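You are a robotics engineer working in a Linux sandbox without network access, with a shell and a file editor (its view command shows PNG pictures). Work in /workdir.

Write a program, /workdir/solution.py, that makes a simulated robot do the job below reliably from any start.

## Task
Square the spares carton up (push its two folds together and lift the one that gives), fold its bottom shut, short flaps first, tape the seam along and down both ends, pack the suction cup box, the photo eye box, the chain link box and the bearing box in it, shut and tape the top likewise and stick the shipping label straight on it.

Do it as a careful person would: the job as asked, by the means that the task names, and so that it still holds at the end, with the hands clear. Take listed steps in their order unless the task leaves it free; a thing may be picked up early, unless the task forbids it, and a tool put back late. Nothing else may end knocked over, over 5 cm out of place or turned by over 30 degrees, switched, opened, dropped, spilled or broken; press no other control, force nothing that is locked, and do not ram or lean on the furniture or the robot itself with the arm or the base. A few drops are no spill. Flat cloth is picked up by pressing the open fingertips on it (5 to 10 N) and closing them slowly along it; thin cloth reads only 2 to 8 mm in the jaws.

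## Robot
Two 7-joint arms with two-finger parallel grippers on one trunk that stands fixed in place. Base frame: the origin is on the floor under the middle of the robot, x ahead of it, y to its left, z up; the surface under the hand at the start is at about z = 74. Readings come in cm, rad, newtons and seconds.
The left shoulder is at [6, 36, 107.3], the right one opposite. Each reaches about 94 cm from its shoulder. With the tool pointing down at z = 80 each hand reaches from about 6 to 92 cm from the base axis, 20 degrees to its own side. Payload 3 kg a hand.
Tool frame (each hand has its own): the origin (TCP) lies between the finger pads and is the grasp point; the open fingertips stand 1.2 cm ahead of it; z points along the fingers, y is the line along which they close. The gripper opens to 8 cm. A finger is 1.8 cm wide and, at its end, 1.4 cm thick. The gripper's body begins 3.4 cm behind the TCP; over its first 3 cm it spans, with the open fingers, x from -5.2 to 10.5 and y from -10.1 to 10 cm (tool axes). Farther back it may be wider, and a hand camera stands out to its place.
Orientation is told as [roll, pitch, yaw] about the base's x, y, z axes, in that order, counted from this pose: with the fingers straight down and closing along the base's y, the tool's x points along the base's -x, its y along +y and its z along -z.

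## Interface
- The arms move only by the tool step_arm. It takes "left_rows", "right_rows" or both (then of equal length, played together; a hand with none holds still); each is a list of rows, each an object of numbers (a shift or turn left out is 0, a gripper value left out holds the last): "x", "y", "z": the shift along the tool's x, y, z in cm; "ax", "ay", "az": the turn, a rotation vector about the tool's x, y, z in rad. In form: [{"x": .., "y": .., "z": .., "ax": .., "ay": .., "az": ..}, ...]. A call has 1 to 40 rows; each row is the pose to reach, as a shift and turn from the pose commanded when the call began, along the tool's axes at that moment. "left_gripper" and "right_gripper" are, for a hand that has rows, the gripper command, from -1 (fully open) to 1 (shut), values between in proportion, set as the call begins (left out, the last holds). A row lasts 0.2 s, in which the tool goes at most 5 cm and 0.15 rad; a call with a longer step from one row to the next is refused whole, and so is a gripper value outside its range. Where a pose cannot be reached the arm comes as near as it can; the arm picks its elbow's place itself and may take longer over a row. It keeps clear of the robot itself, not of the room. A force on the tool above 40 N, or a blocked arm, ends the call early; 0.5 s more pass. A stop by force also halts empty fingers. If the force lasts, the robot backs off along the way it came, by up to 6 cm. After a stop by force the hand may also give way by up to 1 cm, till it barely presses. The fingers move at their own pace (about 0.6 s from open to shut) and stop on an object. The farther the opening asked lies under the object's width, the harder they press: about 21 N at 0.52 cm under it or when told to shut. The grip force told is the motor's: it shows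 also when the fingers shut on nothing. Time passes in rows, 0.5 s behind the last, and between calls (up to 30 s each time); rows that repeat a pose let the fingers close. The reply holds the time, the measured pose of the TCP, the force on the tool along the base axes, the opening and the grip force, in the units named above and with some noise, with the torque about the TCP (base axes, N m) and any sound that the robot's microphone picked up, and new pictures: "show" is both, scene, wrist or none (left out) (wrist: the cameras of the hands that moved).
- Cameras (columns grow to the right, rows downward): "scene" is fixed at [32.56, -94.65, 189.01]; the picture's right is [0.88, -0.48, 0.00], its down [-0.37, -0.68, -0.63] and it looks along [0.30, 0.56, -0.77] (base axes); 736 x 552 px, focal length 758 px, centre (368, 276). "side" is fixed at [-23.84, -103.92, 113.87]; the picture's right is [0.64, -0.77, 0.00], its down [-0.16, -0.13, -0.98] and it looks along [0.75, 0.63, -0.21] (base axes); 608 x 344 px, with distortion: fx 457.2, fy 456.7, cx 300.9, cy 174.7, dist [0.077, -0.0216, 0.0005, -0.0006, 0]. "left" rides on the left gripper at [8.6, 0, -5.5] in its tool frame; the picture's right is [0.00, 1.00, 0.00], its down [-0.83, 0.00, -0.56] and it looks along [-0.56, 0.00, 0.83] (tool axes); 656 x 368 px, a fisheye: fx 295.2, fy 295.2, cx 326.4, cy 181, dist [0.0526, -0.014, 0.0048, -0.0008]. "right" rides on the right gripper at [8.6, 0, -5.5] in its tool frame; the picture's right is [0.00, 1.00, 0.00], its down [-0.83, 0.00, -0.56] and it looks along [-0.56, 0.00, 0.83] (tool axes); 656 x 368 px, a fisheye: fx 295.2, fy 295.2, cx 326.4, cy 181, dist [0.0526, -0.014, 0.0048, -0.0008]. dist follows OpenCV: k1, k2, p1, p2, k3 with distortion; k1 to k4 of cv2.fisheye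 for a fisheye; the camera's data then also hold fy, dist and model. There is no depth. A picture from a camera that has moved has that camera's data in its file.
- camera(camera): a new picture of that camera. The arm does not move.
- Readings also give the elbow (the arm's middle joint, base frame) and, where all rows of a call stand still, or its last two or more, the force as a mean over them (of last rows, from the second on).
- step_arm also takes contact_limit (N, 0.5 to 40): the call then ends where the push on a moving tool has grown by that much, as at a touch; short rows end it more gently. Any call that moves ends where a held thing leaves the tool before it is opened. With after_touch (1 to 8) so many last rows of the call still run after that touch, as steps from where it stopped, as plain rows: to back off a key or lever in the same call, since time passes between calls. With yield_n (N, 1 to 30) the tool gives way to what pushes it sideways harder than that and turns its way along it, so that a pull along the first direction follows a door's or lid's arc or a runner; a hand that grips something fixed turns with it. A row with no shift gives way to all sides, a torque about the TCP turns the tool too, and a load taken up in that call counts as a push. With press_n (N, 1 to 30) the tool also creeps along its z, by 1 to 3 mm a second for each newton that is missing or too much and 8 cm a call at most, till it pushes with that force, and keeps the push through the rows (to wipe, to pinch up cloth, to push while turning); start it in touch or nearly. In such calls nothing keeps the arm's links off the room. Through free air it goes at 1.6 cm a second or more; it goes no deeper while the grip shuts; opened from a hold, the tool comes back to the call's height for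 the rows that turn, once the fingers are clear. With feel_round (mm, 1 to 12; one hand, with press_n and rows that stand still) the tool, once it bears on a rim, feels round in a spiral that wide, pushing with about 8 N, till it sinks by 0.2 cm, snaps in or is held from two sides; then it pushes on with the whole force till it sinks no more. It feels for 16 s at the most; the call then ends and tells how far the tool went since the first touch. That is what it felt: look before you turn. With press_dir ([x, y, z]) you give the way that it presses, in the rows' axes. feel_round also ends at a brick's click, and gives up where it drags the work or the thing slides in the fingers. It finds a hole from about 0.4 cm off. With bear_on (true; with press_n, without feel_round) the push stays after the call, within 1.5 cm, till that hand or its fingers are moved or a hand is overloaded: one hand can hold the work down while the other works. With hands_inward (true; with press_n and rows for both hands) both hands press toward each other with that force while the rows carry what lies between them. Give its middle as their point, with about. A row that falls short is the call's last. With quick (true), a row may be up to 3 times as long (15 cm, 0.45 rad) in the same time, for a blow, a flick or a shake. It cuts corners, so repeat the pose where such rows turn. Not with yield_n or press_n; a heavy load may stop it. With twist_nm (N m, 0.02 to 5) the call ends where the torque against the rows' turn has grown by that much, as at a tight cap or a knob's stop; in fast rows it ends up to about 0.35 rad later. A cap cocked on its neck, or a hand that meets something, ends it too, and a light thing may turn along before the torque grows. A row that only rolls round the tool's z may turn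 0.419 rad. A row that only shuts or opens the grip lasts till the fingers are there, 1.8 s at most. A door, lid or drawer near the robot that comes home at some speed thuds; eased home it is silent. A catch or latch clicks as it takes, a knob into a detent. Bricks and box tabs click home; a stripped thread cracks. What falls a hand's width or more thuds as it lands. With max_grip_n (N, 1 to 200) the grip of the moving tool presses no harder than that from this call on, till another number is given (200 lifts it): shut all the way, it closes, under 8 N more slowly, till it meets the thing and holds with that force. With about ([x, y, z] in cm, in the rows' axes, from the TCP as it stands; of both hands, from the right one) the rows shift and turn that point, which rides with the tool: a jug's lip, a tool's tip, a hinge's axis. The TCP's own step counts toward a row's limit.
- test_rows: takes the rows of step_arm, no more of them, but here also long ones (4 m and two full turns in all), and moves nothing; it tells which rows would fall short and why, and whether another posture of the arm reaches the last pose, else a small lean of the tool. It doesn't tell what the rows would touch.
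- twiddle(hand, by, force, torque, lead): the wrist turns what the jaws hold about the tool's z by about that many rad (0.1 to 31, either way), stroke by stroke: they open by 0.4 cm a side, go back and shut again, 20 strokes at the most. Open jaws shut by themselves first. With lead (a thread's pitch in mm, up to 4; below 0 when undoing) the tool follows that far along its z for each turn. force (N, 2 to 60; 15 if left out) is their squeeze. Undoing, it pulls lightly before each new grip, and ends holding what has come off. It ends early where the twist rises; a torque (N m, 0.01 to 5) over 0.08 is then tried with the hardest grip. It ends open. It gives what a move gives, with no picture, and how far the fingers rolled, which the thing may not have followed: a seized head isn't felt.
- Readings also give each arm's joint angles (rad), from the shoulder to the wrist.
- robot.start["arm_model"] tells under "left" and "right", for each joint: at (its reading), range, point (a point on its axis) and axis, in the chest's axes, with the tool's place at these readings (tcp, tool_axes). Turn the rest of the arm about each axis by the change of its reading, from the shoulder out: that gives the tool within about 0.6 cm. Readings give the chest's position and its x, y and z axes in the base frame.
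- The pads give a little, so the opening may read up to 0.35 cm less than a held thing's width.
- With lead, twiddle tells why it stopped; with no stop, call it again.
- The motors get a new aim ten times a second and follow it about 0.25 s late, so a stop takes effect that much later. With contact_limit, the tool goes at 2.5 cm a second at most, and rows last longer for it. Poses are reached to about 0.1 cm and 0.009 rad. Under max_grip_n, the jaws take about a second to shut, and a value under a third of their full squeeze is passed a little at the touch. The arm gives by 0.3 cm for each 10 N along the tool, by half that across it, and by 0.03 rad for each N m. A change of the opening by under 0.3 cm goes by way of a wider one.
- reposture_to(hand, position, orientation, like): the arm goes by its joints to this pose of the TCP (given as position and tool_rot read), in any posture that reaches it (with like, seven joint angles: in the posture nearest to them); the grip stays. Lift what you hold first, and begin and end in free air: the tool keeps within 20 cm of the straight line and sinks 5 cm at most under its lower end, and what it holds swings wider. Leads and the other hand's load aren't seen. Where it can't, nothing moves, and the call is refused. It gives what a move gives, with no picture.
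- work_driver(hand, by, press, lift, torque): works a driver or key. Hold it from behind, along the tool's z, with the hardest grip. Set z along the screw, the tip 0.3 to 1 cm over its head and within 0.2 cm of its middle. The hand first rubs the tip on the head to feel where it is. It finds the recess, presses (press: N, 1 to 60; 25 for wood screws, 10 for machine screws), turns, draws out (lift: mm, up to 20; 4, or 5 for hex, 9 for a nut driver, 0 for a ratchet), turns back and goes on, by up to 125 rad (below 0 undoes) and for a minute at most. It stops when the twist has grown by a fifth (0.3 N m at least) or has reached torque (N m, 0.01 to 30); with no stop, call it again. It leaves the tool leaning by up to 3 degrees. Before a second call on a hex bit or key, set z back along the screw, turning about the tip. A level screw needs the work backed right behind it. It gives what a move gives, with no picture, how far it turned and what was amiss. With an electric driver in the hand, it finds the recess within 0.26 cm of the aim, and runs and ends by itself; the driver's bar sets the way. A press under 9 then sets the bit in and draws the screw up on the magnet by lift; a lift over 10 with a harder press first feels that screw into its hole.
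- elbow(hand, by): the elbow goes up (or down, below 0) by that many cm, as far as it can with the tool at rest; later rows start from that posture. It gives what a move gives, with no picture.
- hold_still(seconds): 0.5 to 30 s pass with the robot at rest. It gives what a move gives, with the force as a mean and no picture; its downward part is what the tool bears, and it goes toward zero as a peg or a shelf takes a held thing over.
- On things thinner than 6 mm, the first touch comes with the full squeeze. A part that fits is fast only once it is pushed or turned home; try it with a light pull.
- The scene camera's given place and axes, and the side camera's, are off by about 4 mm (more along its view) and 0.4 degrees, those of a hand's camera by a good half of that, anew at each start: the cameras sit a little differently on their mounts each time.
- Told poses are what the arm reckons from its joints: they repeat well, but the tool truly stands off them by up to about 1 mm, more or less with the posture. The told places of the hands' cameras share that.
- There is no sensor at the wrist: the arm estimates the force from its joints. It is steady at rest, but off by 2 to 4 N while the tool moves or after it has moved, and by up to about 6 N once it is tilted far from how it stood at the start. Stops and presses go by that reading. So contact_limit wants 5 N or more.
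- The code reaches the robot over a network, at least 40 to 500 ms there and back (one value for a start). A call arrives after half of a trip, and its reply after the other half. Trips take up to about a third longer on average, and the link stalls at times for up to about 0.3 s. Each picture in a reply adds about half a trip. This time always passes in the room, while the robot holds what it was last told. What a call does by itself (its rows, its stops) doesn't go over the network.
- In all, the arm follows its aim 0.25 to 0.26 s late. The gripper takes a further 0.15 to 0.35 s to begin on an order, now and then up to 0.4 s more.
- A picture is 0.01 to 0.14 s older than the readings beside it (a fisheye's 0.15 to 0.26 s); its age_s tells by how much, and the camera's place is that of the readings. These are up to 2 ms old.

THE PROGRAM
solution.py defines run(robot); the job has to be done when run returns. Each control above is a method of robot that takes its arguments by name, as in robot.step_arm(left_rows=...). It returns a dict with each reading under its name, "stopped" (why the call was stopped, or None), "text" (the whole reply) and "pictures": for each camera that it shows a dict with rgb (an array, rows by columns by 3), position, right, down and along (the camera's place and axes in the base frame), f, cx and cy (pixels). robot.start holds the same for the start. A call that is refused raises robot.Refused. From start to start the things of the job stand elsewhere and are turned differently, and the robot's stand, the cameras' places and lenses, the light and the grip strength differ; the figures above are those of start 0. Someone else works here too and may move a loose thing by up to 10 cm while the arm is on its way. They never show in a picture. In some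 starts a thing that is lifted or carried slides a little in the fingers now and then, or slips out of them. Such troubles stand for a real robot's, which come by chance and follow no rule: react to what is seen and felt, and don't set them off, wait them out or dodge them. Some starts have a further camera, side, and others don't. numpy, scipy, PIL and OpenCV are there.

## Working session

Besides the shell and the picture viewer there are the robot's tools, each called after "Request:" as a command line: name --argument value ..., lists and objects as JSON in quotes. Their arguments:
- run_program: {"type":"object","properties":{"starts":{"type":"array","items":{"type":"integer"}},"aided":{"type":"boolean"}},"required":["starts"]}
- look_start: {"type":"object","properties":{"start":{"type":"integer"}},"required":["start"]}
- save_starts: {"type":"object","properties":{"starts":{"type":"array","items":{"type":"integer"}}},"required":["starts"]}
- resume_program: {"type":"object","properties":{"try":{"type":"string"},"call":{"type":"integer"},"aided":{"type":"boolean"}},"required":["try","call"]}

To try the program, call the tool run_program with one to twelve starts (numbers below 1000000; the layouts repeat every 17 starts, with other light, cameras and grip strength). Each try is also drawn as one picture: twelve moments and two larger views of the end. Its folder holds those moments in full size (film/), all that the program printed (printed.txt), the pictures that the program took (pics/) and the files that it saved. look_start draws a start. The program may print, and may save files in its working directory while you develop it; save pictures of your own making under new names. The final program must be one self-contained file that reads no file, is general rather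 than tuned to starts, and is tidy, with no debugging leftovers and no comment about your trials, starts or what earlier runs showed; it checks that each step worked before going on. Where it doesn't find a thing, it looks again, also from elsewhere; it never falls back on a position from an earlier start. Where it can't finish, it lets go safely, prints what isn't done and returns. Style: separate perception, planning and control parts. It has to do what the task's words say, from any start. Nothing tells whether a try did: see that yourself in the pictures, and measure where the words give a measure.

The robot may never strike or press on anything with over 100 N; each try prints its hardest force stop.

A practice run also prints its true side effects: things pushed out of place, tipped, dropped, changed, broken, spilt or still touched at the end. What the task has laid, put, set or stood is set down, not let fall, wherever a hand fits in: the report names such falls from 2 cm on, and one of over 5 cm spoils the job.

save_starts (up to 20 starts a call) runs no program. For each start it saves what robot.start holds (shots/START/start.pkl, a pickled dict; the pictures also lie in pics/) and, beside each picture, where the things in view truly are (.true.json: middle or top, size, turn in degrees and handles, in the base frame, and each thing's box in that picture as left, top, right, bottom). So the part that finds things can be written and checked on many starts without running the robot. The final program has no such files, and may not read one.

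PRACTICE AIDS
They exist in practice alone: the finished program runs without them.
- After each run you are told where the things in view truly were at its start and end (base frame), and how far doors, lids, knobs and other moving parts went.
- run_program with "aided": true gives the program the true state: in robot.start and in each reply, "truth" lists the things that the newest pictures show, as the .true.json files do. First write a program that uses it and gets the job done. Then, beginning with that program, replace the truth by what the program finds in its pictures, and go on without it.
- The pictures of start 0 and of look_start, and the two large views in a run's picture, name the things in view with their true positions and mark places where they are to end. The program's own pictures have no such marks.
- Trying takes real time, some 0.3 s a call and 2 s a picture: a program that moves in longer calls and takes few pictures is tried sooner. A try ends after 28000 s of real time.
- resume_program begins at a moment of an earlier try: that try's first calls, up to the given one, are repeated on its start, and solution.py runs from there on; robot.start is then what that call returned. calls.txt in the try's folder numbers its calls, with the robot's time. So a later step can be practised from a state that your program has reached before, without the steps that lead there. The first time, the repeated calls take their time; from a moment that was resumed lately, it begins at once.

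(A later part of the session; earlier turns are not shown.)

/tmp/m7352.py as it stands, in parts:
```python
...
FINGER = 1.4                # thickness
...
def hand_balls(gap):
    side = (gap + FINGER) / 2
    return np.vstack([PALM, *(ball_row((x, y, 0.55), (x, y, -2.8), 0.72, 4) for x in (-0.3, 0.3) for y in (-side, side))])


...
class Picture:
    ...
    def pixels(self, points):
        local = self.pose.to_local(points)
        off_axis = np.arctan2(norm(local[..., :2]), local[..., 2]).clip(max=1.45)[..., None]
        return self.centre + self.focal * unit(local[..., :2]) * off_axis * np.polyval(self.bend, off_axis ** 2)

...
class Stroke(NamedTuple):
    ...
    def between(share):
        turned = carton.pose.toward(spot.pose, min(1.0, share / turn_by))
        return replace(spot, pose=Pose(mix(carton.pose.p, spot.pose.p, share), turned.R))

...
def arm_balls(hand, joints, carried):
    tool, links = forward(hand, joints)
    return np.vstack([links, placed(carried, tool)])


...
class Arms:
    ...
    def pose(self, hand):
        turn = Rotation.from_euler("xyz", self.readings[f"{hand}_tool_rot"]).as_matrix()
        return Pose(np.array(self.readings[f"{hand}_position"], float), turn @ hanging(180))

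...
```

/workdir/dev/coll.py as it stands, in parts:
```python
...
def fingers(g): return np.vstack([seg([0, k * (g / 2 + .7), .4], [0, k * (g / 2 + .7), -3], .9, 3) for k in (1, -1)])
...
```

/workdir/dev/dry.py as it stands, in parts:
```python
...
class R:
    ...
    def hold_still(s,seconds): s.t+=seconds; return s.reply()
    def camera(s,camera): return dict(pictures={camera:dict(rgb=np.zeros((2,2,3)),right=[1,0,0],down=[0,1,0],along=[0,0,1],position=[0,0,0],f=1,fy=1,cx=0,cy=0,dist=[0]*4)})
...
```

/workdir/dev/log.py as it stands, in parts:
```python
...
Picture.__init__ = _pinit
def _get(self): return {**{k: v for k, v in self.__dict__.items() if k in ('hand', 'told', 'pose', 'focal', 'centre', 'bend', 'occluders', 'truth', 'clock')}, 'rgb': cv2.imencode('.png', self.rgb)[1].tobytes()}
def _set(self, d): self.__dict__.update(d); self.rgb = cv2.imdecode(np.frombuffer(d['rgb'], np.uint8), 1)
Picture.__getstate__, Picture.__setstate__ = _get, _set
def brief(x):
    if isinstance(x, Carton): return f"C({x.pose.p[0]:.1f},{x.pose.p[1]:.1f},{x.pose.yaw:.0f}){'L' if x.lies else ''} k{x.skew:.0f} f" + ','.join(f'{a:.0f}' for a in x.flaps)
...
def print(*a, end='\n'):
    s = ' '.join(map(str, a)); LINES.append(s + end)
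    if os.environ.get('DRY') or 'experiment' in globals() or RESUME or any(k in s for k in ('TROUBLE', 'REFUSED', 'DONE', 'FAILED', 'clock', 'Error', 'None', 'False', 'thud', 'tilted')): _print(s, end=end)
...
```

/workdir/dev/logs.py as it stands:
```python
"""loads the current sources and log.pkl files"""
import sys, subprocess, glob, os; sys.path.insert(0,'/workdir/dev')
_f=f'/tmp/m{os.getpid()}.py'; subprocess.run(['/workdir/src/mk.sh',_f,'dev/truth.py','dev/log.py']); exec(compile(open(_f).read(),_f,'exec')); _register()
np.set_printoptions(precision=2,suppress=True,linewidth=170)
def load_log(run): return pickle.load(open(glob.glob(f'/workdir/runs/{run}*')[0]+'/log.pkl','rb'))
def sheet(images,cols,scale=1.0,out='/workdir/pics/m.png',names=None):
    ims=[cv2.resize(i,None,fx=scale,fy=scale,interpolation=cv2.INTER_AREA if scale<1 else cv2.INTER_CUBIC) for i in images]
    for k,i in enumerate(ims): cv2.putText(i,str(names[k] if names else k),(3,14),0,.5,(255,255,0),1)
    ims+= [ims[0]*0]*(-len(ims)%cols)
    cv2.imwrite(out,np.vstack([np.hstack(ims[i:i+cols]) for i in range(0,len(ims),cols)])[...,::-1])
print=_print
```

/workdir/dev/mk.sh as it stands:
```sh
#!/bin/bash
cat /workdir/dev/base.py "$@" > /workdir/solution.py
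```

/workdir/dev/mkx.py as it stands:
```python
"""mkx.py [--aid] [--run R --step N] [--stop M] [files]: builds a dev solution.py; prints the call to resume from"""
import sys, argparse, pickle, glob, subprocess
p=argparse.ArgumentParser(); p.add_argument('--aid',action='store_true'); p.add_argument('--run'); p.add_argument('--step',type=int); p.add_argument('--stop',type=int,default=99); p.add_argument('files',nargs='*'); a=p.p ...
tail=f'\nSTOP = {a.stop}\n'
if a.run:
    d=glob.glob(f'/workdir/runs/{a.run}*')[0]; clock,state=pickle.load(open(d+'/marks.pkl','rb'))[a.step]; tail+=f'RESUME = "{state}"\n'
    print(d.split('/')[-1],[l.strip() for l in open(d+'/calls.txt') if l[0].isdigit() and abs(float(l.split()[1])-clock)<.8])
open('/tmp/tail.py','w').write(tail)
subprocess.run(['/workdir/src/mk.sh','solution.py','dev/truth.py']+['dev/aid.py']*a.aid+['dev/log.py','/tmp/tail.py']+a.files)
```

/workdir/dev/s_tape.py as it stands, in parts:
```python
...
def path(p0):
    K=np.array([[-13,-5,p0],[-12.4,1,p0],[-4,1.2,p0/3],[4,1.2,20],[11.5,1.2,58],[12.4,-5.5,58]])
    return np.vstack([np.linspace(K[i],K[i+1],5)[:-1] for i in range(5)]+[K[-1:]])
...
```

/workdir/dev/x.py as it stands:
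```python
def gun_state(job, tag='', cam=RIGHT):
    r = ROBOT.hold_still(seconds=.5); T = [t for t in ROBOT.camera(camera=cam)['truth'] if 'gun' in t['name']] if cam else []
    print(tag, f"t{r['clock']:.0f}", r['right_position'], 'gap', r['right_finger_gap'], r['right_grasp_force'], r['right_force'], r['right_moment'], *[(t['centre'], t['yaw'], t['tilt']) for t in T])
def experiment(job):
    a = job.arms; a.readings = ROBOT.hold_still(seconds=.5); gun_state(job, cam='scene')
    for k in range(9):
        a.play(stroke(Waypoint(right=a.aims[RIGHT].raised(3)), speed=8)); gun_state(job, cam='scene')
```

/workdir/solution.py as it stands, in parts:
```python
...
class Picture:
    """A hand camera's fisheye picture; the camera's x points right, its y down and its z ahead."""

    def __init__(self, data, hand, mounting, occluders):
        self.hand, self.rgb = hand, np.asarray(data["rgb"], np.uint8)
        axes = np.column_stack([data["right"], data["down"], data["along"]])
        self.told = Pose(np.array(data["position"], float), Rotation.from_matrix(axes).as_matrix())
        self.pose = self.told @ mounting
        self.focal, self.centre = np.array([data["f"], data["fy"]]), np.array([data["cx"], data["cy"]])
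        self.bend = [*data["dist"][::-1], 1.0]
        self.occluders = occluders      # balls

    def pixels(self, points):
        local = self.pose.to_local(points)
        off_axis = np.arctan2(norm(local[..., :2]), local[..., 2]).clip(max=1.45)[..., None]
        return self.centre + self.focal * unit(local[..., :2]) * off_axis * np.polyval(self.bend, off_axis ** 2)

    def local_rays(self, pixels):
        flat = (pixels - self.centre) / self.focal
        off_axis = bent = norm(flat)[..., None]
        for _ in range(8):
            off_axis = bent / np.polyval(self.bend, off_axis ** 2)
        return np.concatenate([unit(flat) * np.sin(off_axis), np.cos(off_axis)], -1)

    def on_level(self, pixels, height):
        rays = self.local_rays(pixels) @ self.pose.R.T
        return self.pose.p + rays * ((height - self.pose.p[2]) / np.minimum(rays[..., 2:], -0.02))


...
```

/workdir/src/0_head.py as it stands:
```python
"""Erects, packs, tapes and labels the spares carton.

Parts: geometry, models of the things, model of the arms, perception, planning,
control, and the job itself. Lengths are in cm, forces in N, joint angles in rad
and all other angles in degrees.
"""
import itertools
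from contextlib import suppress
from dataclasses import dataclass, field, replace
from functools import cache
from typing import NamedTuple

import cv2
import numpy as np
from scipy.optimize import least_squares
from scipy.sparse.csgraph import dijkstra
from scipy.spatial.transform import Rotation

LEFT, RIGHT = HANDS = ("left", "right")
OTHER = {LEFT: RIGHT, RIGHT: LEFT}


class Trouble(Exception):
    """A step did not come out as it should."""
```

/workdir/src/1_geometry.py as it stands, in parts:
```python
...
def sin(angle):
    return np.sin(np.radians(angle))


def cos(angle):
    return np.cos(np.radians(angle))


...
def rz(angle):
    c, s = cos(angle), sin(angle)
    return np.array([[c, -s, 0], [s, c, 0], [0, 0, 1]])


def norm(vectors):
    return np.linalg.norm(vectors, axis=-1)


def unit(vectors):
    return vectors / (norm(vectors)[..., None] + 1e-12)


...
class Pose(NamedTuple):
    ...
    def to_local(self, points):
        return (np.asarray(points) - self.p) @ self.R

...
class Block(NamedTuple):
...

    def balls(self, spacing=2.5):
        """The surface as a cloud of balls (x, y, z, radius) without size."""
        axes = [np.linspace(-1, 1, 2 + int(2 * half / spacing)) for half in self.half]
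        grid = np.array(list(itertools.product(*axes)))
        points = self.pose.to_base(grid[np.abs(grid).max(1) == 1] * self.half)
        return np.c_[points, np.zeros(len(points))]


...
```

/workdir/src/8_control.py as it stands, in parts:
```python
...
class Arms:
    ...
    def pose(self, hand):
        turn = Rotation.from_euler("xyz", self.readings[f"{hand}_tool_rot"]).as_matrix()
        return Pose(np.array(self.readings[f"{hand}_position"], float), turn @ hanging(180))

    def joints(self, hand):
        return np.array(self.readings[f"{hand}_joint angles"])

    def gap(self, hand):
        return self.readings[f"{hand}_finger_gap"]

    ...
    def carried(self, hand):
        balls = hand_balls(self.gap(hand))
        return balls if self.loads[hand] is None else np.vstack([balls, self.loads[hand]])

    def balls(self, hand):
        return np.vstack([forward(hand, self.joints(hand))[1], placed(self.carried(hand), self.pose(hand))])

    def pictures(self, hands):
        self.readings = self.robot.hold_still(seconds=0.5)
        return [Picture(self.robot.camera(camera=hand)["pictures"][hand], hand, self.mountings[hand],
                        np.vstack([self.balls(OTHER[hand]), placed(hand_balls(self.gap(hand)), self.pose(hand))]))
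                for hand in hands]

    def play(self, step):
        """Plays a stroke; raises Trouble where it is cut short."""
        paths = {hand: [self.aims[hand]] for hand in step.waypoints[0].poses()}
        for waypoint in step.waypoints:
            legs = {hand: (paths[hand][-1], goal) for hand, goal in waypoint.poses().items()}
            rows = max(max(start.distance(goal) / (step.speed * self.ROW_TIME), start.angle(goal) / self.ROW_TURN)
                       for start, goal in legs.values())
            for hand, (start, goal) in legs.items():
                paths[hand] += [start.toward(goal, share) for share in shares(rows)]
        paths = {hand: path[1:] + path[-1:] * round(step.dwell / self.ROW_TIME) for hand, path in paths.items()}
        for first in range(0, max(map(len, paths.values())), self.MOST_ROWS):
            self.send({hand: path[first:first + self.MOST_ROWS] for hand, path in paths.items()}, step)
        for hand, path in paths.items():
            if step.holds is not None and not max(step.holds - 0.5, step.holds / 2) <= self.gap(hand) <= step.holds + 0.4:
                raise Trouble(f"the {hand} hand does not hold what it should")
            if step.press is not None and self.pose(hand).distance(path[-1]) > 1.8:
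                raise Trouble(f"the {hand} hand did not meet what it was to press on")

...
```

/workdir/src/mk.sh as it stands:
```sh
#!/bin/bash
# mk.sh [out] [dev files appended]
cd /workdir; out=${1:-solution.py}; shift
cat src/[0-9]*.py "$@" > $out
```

Request:
resume_program --try "049_start9" --call 277 --aided true

```text
start 9: the program ran to its end; ended at 440 s after 31 calls; force stops 2, the hardest at 47 N; side effects: spares gun is still touched; picture: runs/050_start9/film.png
truly, at the start (base frame, cm): spares carton middle [67.6, -17.3, 74.2], turned -64.0 degrees; suction cup box middle [68.4, 23.1, 75.8], turned 84.0 degrees; spares carton inside top [63.6, -19.3, 81.8], turned -64.0 degrees; photo eye box middle [61.5, 21.6, 75.5], turned 85.0 degrees; chain link box middle [71.0, 8.3, 75.3], turned 150.0 degrees; bearing box middle [77.5, 23.3, 75.7], turned 38.0 degrees; shipping label middle [89.0, 14.4, 81.5], turned -87.0 degrees; spares carton back bottom flap middle [66.2, -34.7, 75.1], turned to 0.0 degrees (shut 90.0, open 0.0); spares carton front bottom flap middle [59.6, -21.2, 74.2], turned to 0.0 degrees (shut 90.0, open 0.0); spares carton right bottom flap middle [68.1, -37.6, 74.4], turned to -0.0 degrees (shut 90.0, open 0.0); spares carton left bottom flap middle [58.4, -17.9, 74.8], turned to 0.0 degrees (shut 90.0, open 0.0); spares carton back wall middle [74.2, -30.8, 75.1], turned to 178.0 degrees (shut 90.0, open 0.0); spares carton right wall middle [75.8, -33.9, 74.4], turned to 2.0 degrees (shut 90.0, open 0.0); spares carton left wall middle [66.1, -14.1, 74.8], turned to 2.0 degrees (shut 90.0, open 0.0); spares carton back top flap middle [82.2, -26.8, 75.1], turned to 0.0 degrees (shut 90.0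, open 0.0); spares carton right top flap middle [83.4, -30.2, 74.4], turned to -0.0 degrees (shut 90.0, open 0.0)
truly, at the end (base frame, cm): spares carton middle [74.3, -16.9, 86.6], turned -58.0 degrees; suction cup box middle [68.4, 23.1, 75.8], turned 84.0 degrees; spares carton inside top [80.9, -12.9, 91.1], turned -58.0 degrees; photo eye box middle [61.5, 21.6, 75.5], turned 85.0 degrees; chain link box middle [60.9, 31.0, 75.3], turned -180.0 degrees; bearing box middle [79.0, 31.0, 75.7], turned 0.0 degrees; shipping label middle [89.0, 14.4, 81.5], turned -87.0 degrees; red tape gun middle [85.8, -52.7, 103.4], turned -12.0 degrees; spares carton right bottom flap middle [87.2, -29.1, 95.1], turned to -1.4 degrees (shut 90.0, open 0.0); spares carton right wall middle [87.3, -29.0, 86.6], turned to 37.1 degrees (shut 90.0, open 0.0); spares carton front bottom flap middle [72.6, -18.0, 94.9], turned to -31.9 degrees (shut 90.0, open 0.0); spares carton left bottom flap middle [75.8, -9.9, 95.1], turned to -1.3 degrees (shut 90.0, open 0.0); spares carton back bottom flap middle [88.7, -22.1, 95.5], turned to -0.3 degrees (shut 90.0, open 0.0); spares carton right top flap middle [87.2, -29.1, 78.1], turned to -1.4 degrees (shut 90.0, open 0.0); spares carton back wall middle [88.7, -22.1, 86.6], turned to 142.9 degrees (shut 90.0, open 0.0); spares carton left wall middle [75.8, -10.0, 86.6], turned to 37.1 degrees (shut 90.0, open 0.0)
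truly, parts that move: spares carton back bottom flap turns from 90 (shut) to 0 (open) degrees: 0 at the start, -9.7 to 0.4 on the way, -0.3 at the end; spares carton front bottom flap turns from 90 (shut) to 0 (open) degrees: 0 at the start, -56.7 to 4.4 on the way, -31.9 at the end; spares carton right bottom flap turns from 90 (shut) to 0 (open) degrees: -0 at the start, -5.2 to 2 on the way, -1.4 at the end; spares carton left bottom flap turns from 90 (shut) to 0 (open) degrees: 0 at the start, -2.2 to 0 on the way, -1.3 at the end; spares carton back wall turns from 90 (shut) to 0 (open) degrees: 178 at the start, 94.6 to 178 on the way, 142.9 at the end; spares carton right wall turns from 90 (shut) to 0 (open) degrees: 2 at the start, 2 to 85.4 on the way, 37.1 at the end; spares carton left wall turns from 90 (shut) to 0 (open) degrees: 2 at the start, 2 to 85.4 on the way, 37.1 at the end; spares carton back top flap turns from 90 (shut) to 0 (open) degrees: 0 at the start, -0.3 to 4.3 on the way, 4.1 at the end
 t419 [78.26, -52.87, 76.93] gap 2.2 33.1 [-2.0, -1.3, 1.3] [0.18, 0.16, 0.27] ([85.7, -52.7, 76.9], -12.0, 0)
 t422 [78.36, -52.85, 79.87] gap 2.2 32.9 [-0.4, -0.9, -4.0] [0.1, 0.29, 0.03] ([85.7, -52.6, 79.4], -12.0, 4)
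 t424 [78.41, -52.82, 82.88] gap 2.2 33.3 [-0.4, -1.0, -4.2] [0.15, 0.26, 0.1] ([85.8, -52.6, 82.4], -12.0, 4)
 t427 [78.35, -52.87, 85.86] gap 2.2 32.6 [-1.4, -1.1, -3.0] [0.13, 0.32, 0.16] ([85.7, -52.7, 85.4], -12.0, 4)
 t429 [78.34, -52.91, 88.89] gap 2.2 33.3 [-1.4, 0.8, -4.0] [-0.08, 0.3, 0.0] ([85.8, -52.7, 88.4], -12.0, 4)
 t431 [78.35, -52.87, 91.89] gap 2.2 33.6 [-2.0, -1.3, -3.8] [0.16, 0.24, 0.09] ([85.7, -52.7, 91.4], -12.0, 4)
 t434 [78.39, -52.92, 94.87] gap 2.2 32.5 [-1.9, -0.3, -3.9] [0.11, 0.38, 0.16] ([85.8, -52.7, 94.4], -12.0, 3)
 t436 [78.42, -52.91, 97.86] gap 2.2 32.6 [-1.4, -1.1, -3.8] [0.13, 0.33, 0.14] ([85.8, -52.7, 97.4], -12.0, 3)
 t438 [78.47, -52.92, 100.88] gap 2.2 33.5 [-1.3, -0.4, -4.3] [0.01, 0.26, 0.12] ([85.9, -52.7, 100.4], -12.0, 3)
 t440 [78.43, -52.89, 103.9] gap 2.2 33.0 [-1.1, -1.5, -4.3] [0.23, 0.37, 0.04] ([85.8, -52.7, 103.4], -12.0, 3)
clock 440 calls 31 pics 10 real 33 cpu 1
```

```bash
cd /workdir
head -22 runs/049_start9/lines.txt | grep -v REFU | cut -c1-100; cat > /tmp/t.py <<'E'
exec(open('/workdir/dev/logs.py').read())
ims=[];names=[]
for run in ('048','049_start2','049_start7','049_start14'):
    for st,n,a,kw,o in [l for l in load_log(run) if l[1]=='is_taped'][:2]:
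        for p in a[0]:
            u,v=p.pixels(a[1].pose.p+(0,0,2)).astype(int); im=np.pad(p.rgb,((100,100),(100,100),(0,0)))[v:v+200,u:u+200]; ims.append(im[::-1,::-1]); names.append(f'{run[-2:]} {st}')
sheet(ims,4,1.6,names=names)
E
python3 /tmp/t.py
```

```text
0 finding the things [1]
  [45] calibrate 
  [45] find_world W 54.0 48.0
1 clearing room for the carton [45]
  [52] find_box be B(77.5,23.3,75.7,38)
  [72] find_box be B(79.0,31.0,75.7,0)
  [79] find_box ch B(71.0,8.3,75.3,150)
  [100] find_box ch B(60.9,31.0,75.3,-180)
  [123] find_carton C(64.5,-24.5,14)L k2 f0,0,0,0
  [148] find_carton C(64.2,-24.8,9)L k2 f0,0,0,0
  [173] find_carton C(64.0,-24.9,6)L k2 f0,0,0,0
2 squaring the carton up [173]
  [211] find_carton C(63.9,-23.5,7)L k31 f0,0,0,0
```

View /workdir/pics/m.png

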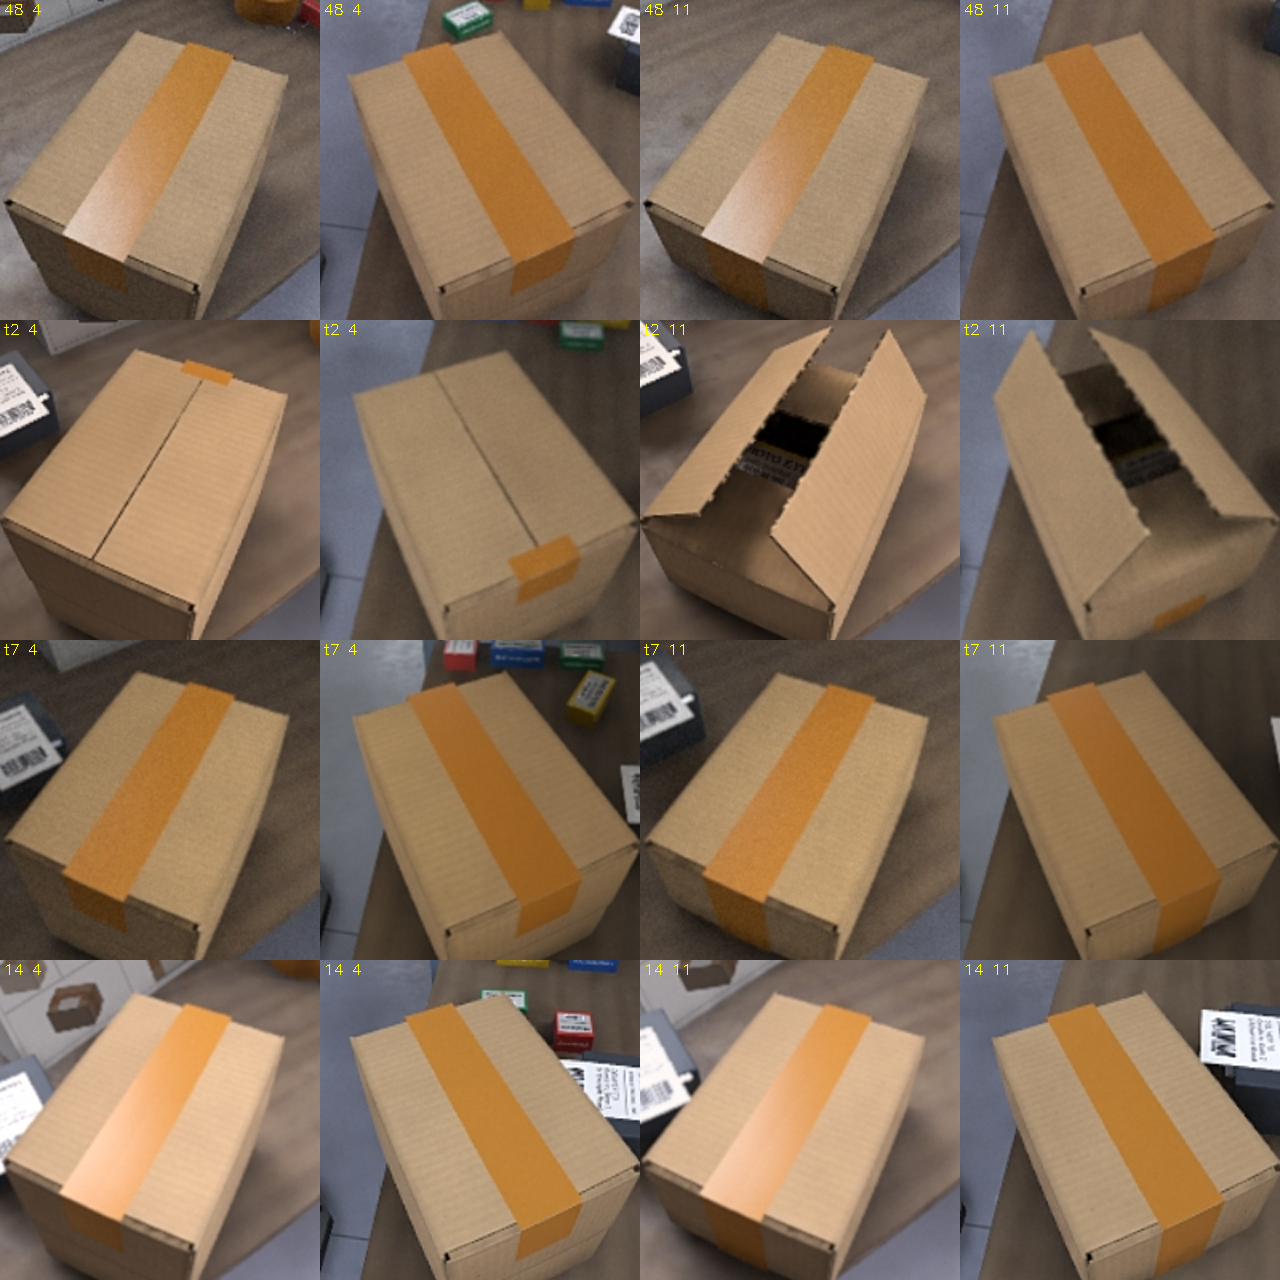

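```bash
cd /workdir; sed -n '5,22p' runs/049_start7/lines.txt | grep -v REFU | cut -c1-70 | tr -d '\n'; echo; grep -A3 "packing the" runs/049_start7/lines.txt | cut -c1-70 | tr -d '\n'; echo; grep "find_box\|packed\|TROUB" runs/049_start14/lines.txt | cut -c1-70| tr -d '\n'; echo; grep -h "L k2 " runs/049_start*/lines.txt | tr -d '\n'; cat > /tmp/t.py <<'E'
exec(open('/workdir/dev/logs.py').read())
ims=[];names=[]
for run in ('049_start2','049_start14'):
    for st,n,a,kw,o in [l for l in load_log(run) if l[0]==11 and l[1] in('find_held_gun','track_carton')][:2]:
        for p in a[0]: ims.append(p.rgb[::-1,::-1])
sheet(ims,2,1)
E
python3 /tmp/t.py
```

```text
  [74] find_box ch B(73.2,-16.8,75.3,-27)  [103] find_box ch B(79.0,23.5,75.3,1)  [112] find_box ph B(80.5,4.3,75.5,-114)  [121] TROUBLE the left hand did not meet what it was to press on < s  [130] find_box ph B(84.7,12.9,75.5,-114)  [139] find_box ph B(84.7,12.9,75.5,-114)  [151] find_box ph B(79.8,12.8,75.5,-115)  [167] find_box su B(75.5,-6.7,75.8,-112)  [180] find_box su B(70.5,-6.7,75.8,-112)  [200] find_box su B(70.5,-6.7,75.8,-112)  [226] find_box su B(68.6,23.5,75.8,-180)  [262] find_carton C(64.3,-27.8,-0)L k2 f0,0,0,-0  [272] find_box be B(88.1,-19.8,75.7,85)  [287] find_box be B(82.6,-29.3,75.7,87)  [296] find_box be B(82.6,-29.3,75.7,87)
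6 packing the suction cup box [975]  [986] find_box su B(68.6,23.5,75.8,-180)  [1021] find_packed su B(3.2,0.1,-3.0,-180)7 packing the photo eye box [1021]  [1026] find_box ph B(79.8,12.8,75.5,-115)  [1060] find_packed ph B(2.8,0.0,0.3,-180)8 packing the chain link box [1060]  [1070] find_box ch B(79.0,23.5,75.3,1)  [1101] TROUBLE stopped in row 9 (left hand): the force on the tool c  [1111] find_packed ch B(-5.1,0.1,-3.6,89)9 packing the bearing box [1111]  [1122] find_box be B(59.5,22.0,75.7,90)  [1159] find_packed be B(-4.9,0.1,-0.6,-180)10 folding the top [1159]
  [68] find_box su B(72.3,6.8,75.8,14)  [92] find_box su B(80.6,29.5,75.8,0)  [100] find_box ph B(66.6,-3.7,75.5,-66)  [122] find_box ph B(68.5,29.5,75.5,0)  [136] find_box be B(68.0,-14.0,75.7,-126)  [161] find_box be B(76.0,9.5,75.7,180)  [742] find_box su B(80.6,29.5,75.8,0)  [773] find_packed su B(3.1,0.1,-3.0,1)  [780] find_box ph B(68.5,29.5,75.5,0)  [786] TROUBLE stopped in row 2 (left hand): the force on the tool ch  [798] find_packed ph None  [826] find_box ph B(70.5,23.0,75.5,-5)  [833] find_box ph B(70.5,23.0,75.5,-5)  [864] find_packed ph B(2.8,0.0,0.3,-0)  [874] find_box ch B(65.8,14.9,75.3,3)  [908] find_packed ch B(-5.0,-0.1,-3.6,90)  [917] find_box be B(76.0,9.5,75.7,180)  [950] find_packed be B(-4.9,0.0,-0.6,-90)  [1265] TROUBLE stopped in row 6 (left hand): the force on the tool p
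  [192] find_carton C(60.1,-27.6,0)L k2 f0,0,0,0  [198] find_carton C(64.2,-27.5,1)L k2 f0,0,0,-0  [262] find_carton C(64.3,-27.8,-0)L k2 f0,0,0,-0  [123] find_carton C(64.5,-24.5,14)L k2 f0,0,0,0  [148] find_carton C(64.2,-24.8,9)L k2 f0,0,0,0  [173] find_carton C(64.0,-24.9,6)L k2 f0,0,0,0
```

View /workdir/pics/m.png

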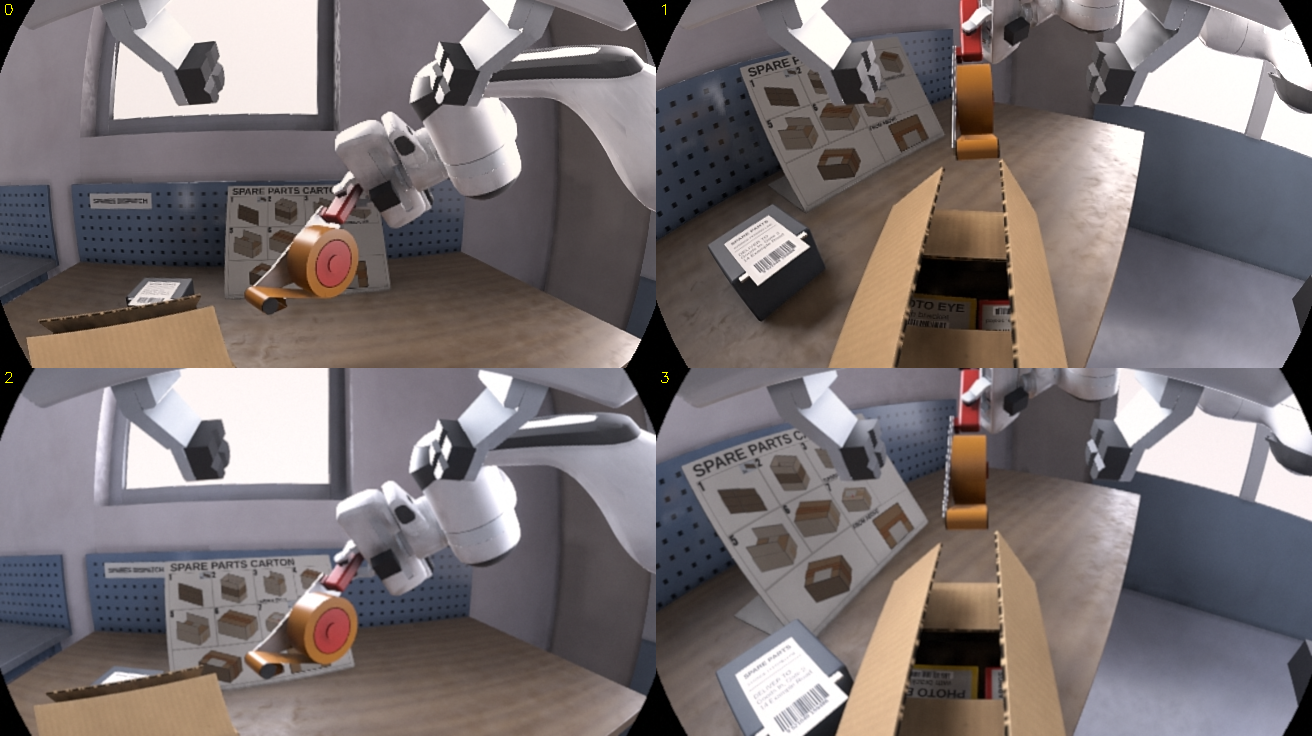

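```bash
cd /workdir
cat > src/4_camera.py <<'E'


# ======================================================== perception: pictures

DIRECTIONS = 12


def edge_filter(angle):
    rows, columns = np.mgrid[-6:7, -6:7]
    across, along = columns * cos(angle) + rows * sin(angle), rows * cos(angle) - columns * sin(angle)
    kernel = across * np.exp(-across ** 2 / 1.6 - along ** 2 / 16)
    return 2 * kernel / np.abs(kernel).sum()


class Picture:
    """A hand camera's fisheye picture; the camera's x points right, its y down and its z ahead."""

    def __init__(self, data, hand, mounting, gap, other_arm):
        self.hand, self.rgb, self.gap, self.other_arm = hand, np.asarray(data["rgb"], np.uint8), gap, other_arm
        axes = np.column_stack([data["right"], data["down"], data["along"]])
        self.told = Pose(np.array(data["position"], float), Rotation.from_matrix(axes).as_matrix())
        self.pose = self.told @ mounting
        self.focal, self.centre = np.array([data["f"], data["fy"]]), np.array([data["cx"], data["cy"]])
        self.bend = [*data["dist"][::-1], 1.0]

    def pixels(self, points):
        local = self.pose.to_local(points)
        off_axis = np.arctan2(norm(local[..., :2]), local[..., 2]).clip(max=1.45)[..., None]
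        return self.centre + self.focal * unit(local[..., :2]) * off_axis * np.polyval(self.bend, off_axis ** 2)

    def local_rays(self, pixels):
        flat = (pixels - self.centre) / self.focal
        off_axis = bent = norm(flat)[..., None]
        for _ in range(8):
            off_axis = bent / np.polyval(self.bend, off_axis ** 2)
        return np.concatenate([unit(flat) * np.sin(off_axis), np.cos(off_axis)], -1)

    def on_level(self, pixels, height):
        rays = self.local_rays(pixels) @ self.pose.R.T
        return self.pose.p + rays * ((height - self.pose.p[2]) / np.minimum(rays[..., 2:], -0.02))

    def frames(self, pixels):
        """Whether pixels lie inside the lens's circle and beside the hand's own fingers."""
        flat = (pixels - self.centre) / self.focal
        past_finger, down = np.abs(flat[..., 0]) - 0.044 * self.gap, flat[..., 1]
        on_hand = (down > 0.5) | (down > 0.23) & (past_finger > -0.03) & (past_finger < 0.9 * down)
        return (norm(flat) < 1.09) & ~on_hand & ((pixels > 3) & (pixels < np.subtract(self.rgb.shape[1::-1], 4))).all(-1)

    def shows(self, points, blocks):
        """Whether points are in the picture and not behind one of the blocks or the other arm."""
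        seen, eye = self.frames(self.pixels(points)), self.pose.p
        for block in blocks:
            seen[seen] = ~block.crossed(eye, points[seen])
        rays, balls = points[seen] - eye, self.other_arm[:, :3] - eye
        along = np.clip(unit(rays) @ balls.T, 0, None)
        near = norm(balls) ** 2 - along ** 2 < self.other_arm[:, 3].clip(1.2, 5.0) ** 2
        seen[seen] = ~(near & (along < norm(rays)[:, None])).any(1)
        return seen

    def colours(self, points):
        columns, rows = np.clip(self.pixels(points).round().astype(int), 0, np.subtract(self.rgb.shape[1::-1], 1)).T
        return self.hsv[rows, columns]

    @cached_property
    def hsv(self):
        return cv2.cvtColor(cv2.GaussianBlur(self.rgb.astype(np.float32) / 255, (0, 0), 0.8), cv2.COLOR_RGB2HSV)

    @cached_property
    def steps(self):
        """For each direction, by what share the colour changes at each pixel."""
        logarithm = np.log(self.rgb.astype(np.float32) + 16)
        return np.array([np.sqrt((cv2.filter2D(logarithm, -1, edge_filter(180 * k / DIRECTIONS)) ** 2).mean(-1))
                         for k in range(DIRECTIONS)])

    @cached_property
    def edges(self):
        """For each direction, from 0 to 1 how clearly an edge runs through each pixel."""
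        grain = np.median(self.steps[:, 40:240:3, 100:-100:3])
        rows, columns = np.indices(self.rgb.shape[:2], np.float32)
        maps = []
        for k, steps in enumerate(self.steps):
            x, y, _ = rz(180 * k / DIRECTIONS)[:, 0].tolist()
            beside = [cv2.remap(steps, columns + side * x, rows + side * y, cv2.INTER_LINEAR) for side in (-1, 1)]
            clear = np.maximum(steps - self.steps[k - DIRECTIONS // 2], 0) * (steps >= np.maximum(*beside))
            maps.append(clear ** 3 / (clear ** 3 + (0.03 + 2.5 * grain) ** 3))
        return np.array(maps) * (self.steps > 0.7 * self.steps.max(0))

    @lru_cache(maxsize=24)
    def nearness(self, slack):
        """Like edges, but within so many pixels, and less what is found all around anyway."""
        disc = cv2.getStructuringElement(cv2.MORPH_ELLIPSE, (2 * slack + 1,) * 2)
        wide = [cv2.GaussianBlur(cv2.dilate(edges, disc), (0, 0), slack / 2) for edges in self.edges]
        return np.array([near - 0.7 * cv2.blur(near, (25 + 4 * slack,) * 2) for near in wide], np.float16)
E
python3 - <<'E'
import sys; sys.path.insert(0,'dev'); from sub import *
sub('src/0_head.py',"from functools import cache","from functools import cache, cached_property, lru_cache")
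sub('src/0_head.py',"from scipy.optimize","from scipy.ndimage import map_coordinates\nfrom scipy.optimize")
sub('src/1_geometry.py','''    def balls(self, spacing=2.5):''','''    def crossed(self, eye, points):
        """Whether the lines from the eye to the points pass through the inside."""
        start, inner = self.pose.to_local(eye), np.subtract(self.half, 0.015)
        rays = self.pose.to_local(points) - start + 1e-9
        lows, highs = (-inner - start) / rays, (inner - start) / rays
        return np.minimum(lows, highs).max(-1).clip(min=0) < np.maximum(lows, highs).min(-1).clip(max=1)

    def balls(self, spacing=2.5):''')
between('src/8_control.py',"    def balls(self, hand):","    def play(self",'''    def balls(self, hand):
        return arm_balls(hand, self.joints(hand), self.carried(hand))

    def pictures(self, hands):
        self.readings = self.robot.hold_still(seconds=0.5)
        bare = {hand: arm_balls(hand, self.joints(hand), hand_balls(self.gap(hand))) for hand in HANDS}
        return [Picture(self.robot.camera(camera=hand)["pictures"][hand], hand, self.mountings[hand], self.gap(hand), bare[OTHER[hand]])
                for hand in hands]

''')
sub('dev/log.py',"'occluders', 'truth'","'gap', 'other_arm', 'truth'")
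sub('dev/log.py',"def _set(self, d): self.__dict__.update(d); self.rgb = cv2.imdecode(np.frombuffer(d['rgb'], np.uint8), 1)",'''def _set(self, d):
    self.__dict__.update(d); self.rgb = cv2.imdecode(np.frombuffer(d['rgb'], np.uint8), 1)
    if 'occluders' in d: o = d['occluders']; self.gap = norm(o[-1, :3] - o[-5, :3]) - FINGER; o = o[:-len(hand_balls(0))]; self.other_arm = o[o[:, 3] > 0]''')
E
cat > /tmp/t.py <<'E'
exec(open('/workdir/dev/logs.py').read())
ims=[]
for run,k in (('049_start2',4),('049_start7',2),('049_start14',9)):
    L=[l for l in load_log(run) if l[1]=='find_carton']; p=L[k][2][0][k%2]
    t=time.time(); e=p.edges; print(time.time()-t, np.median(p.steps[:, 40:240:3, 100:-100:3]))
    ims+=[p.rgb,np.dstack([(e.max(0)*255).astype(np.uint8)]*3)]
sheet(ims,2,1)
E
python3 /tmp/t.py
```

```text
0.3778805732727051 0.015982214
0.3810389041900635 0.018684138
0.37748074531555176 0.017121736
```

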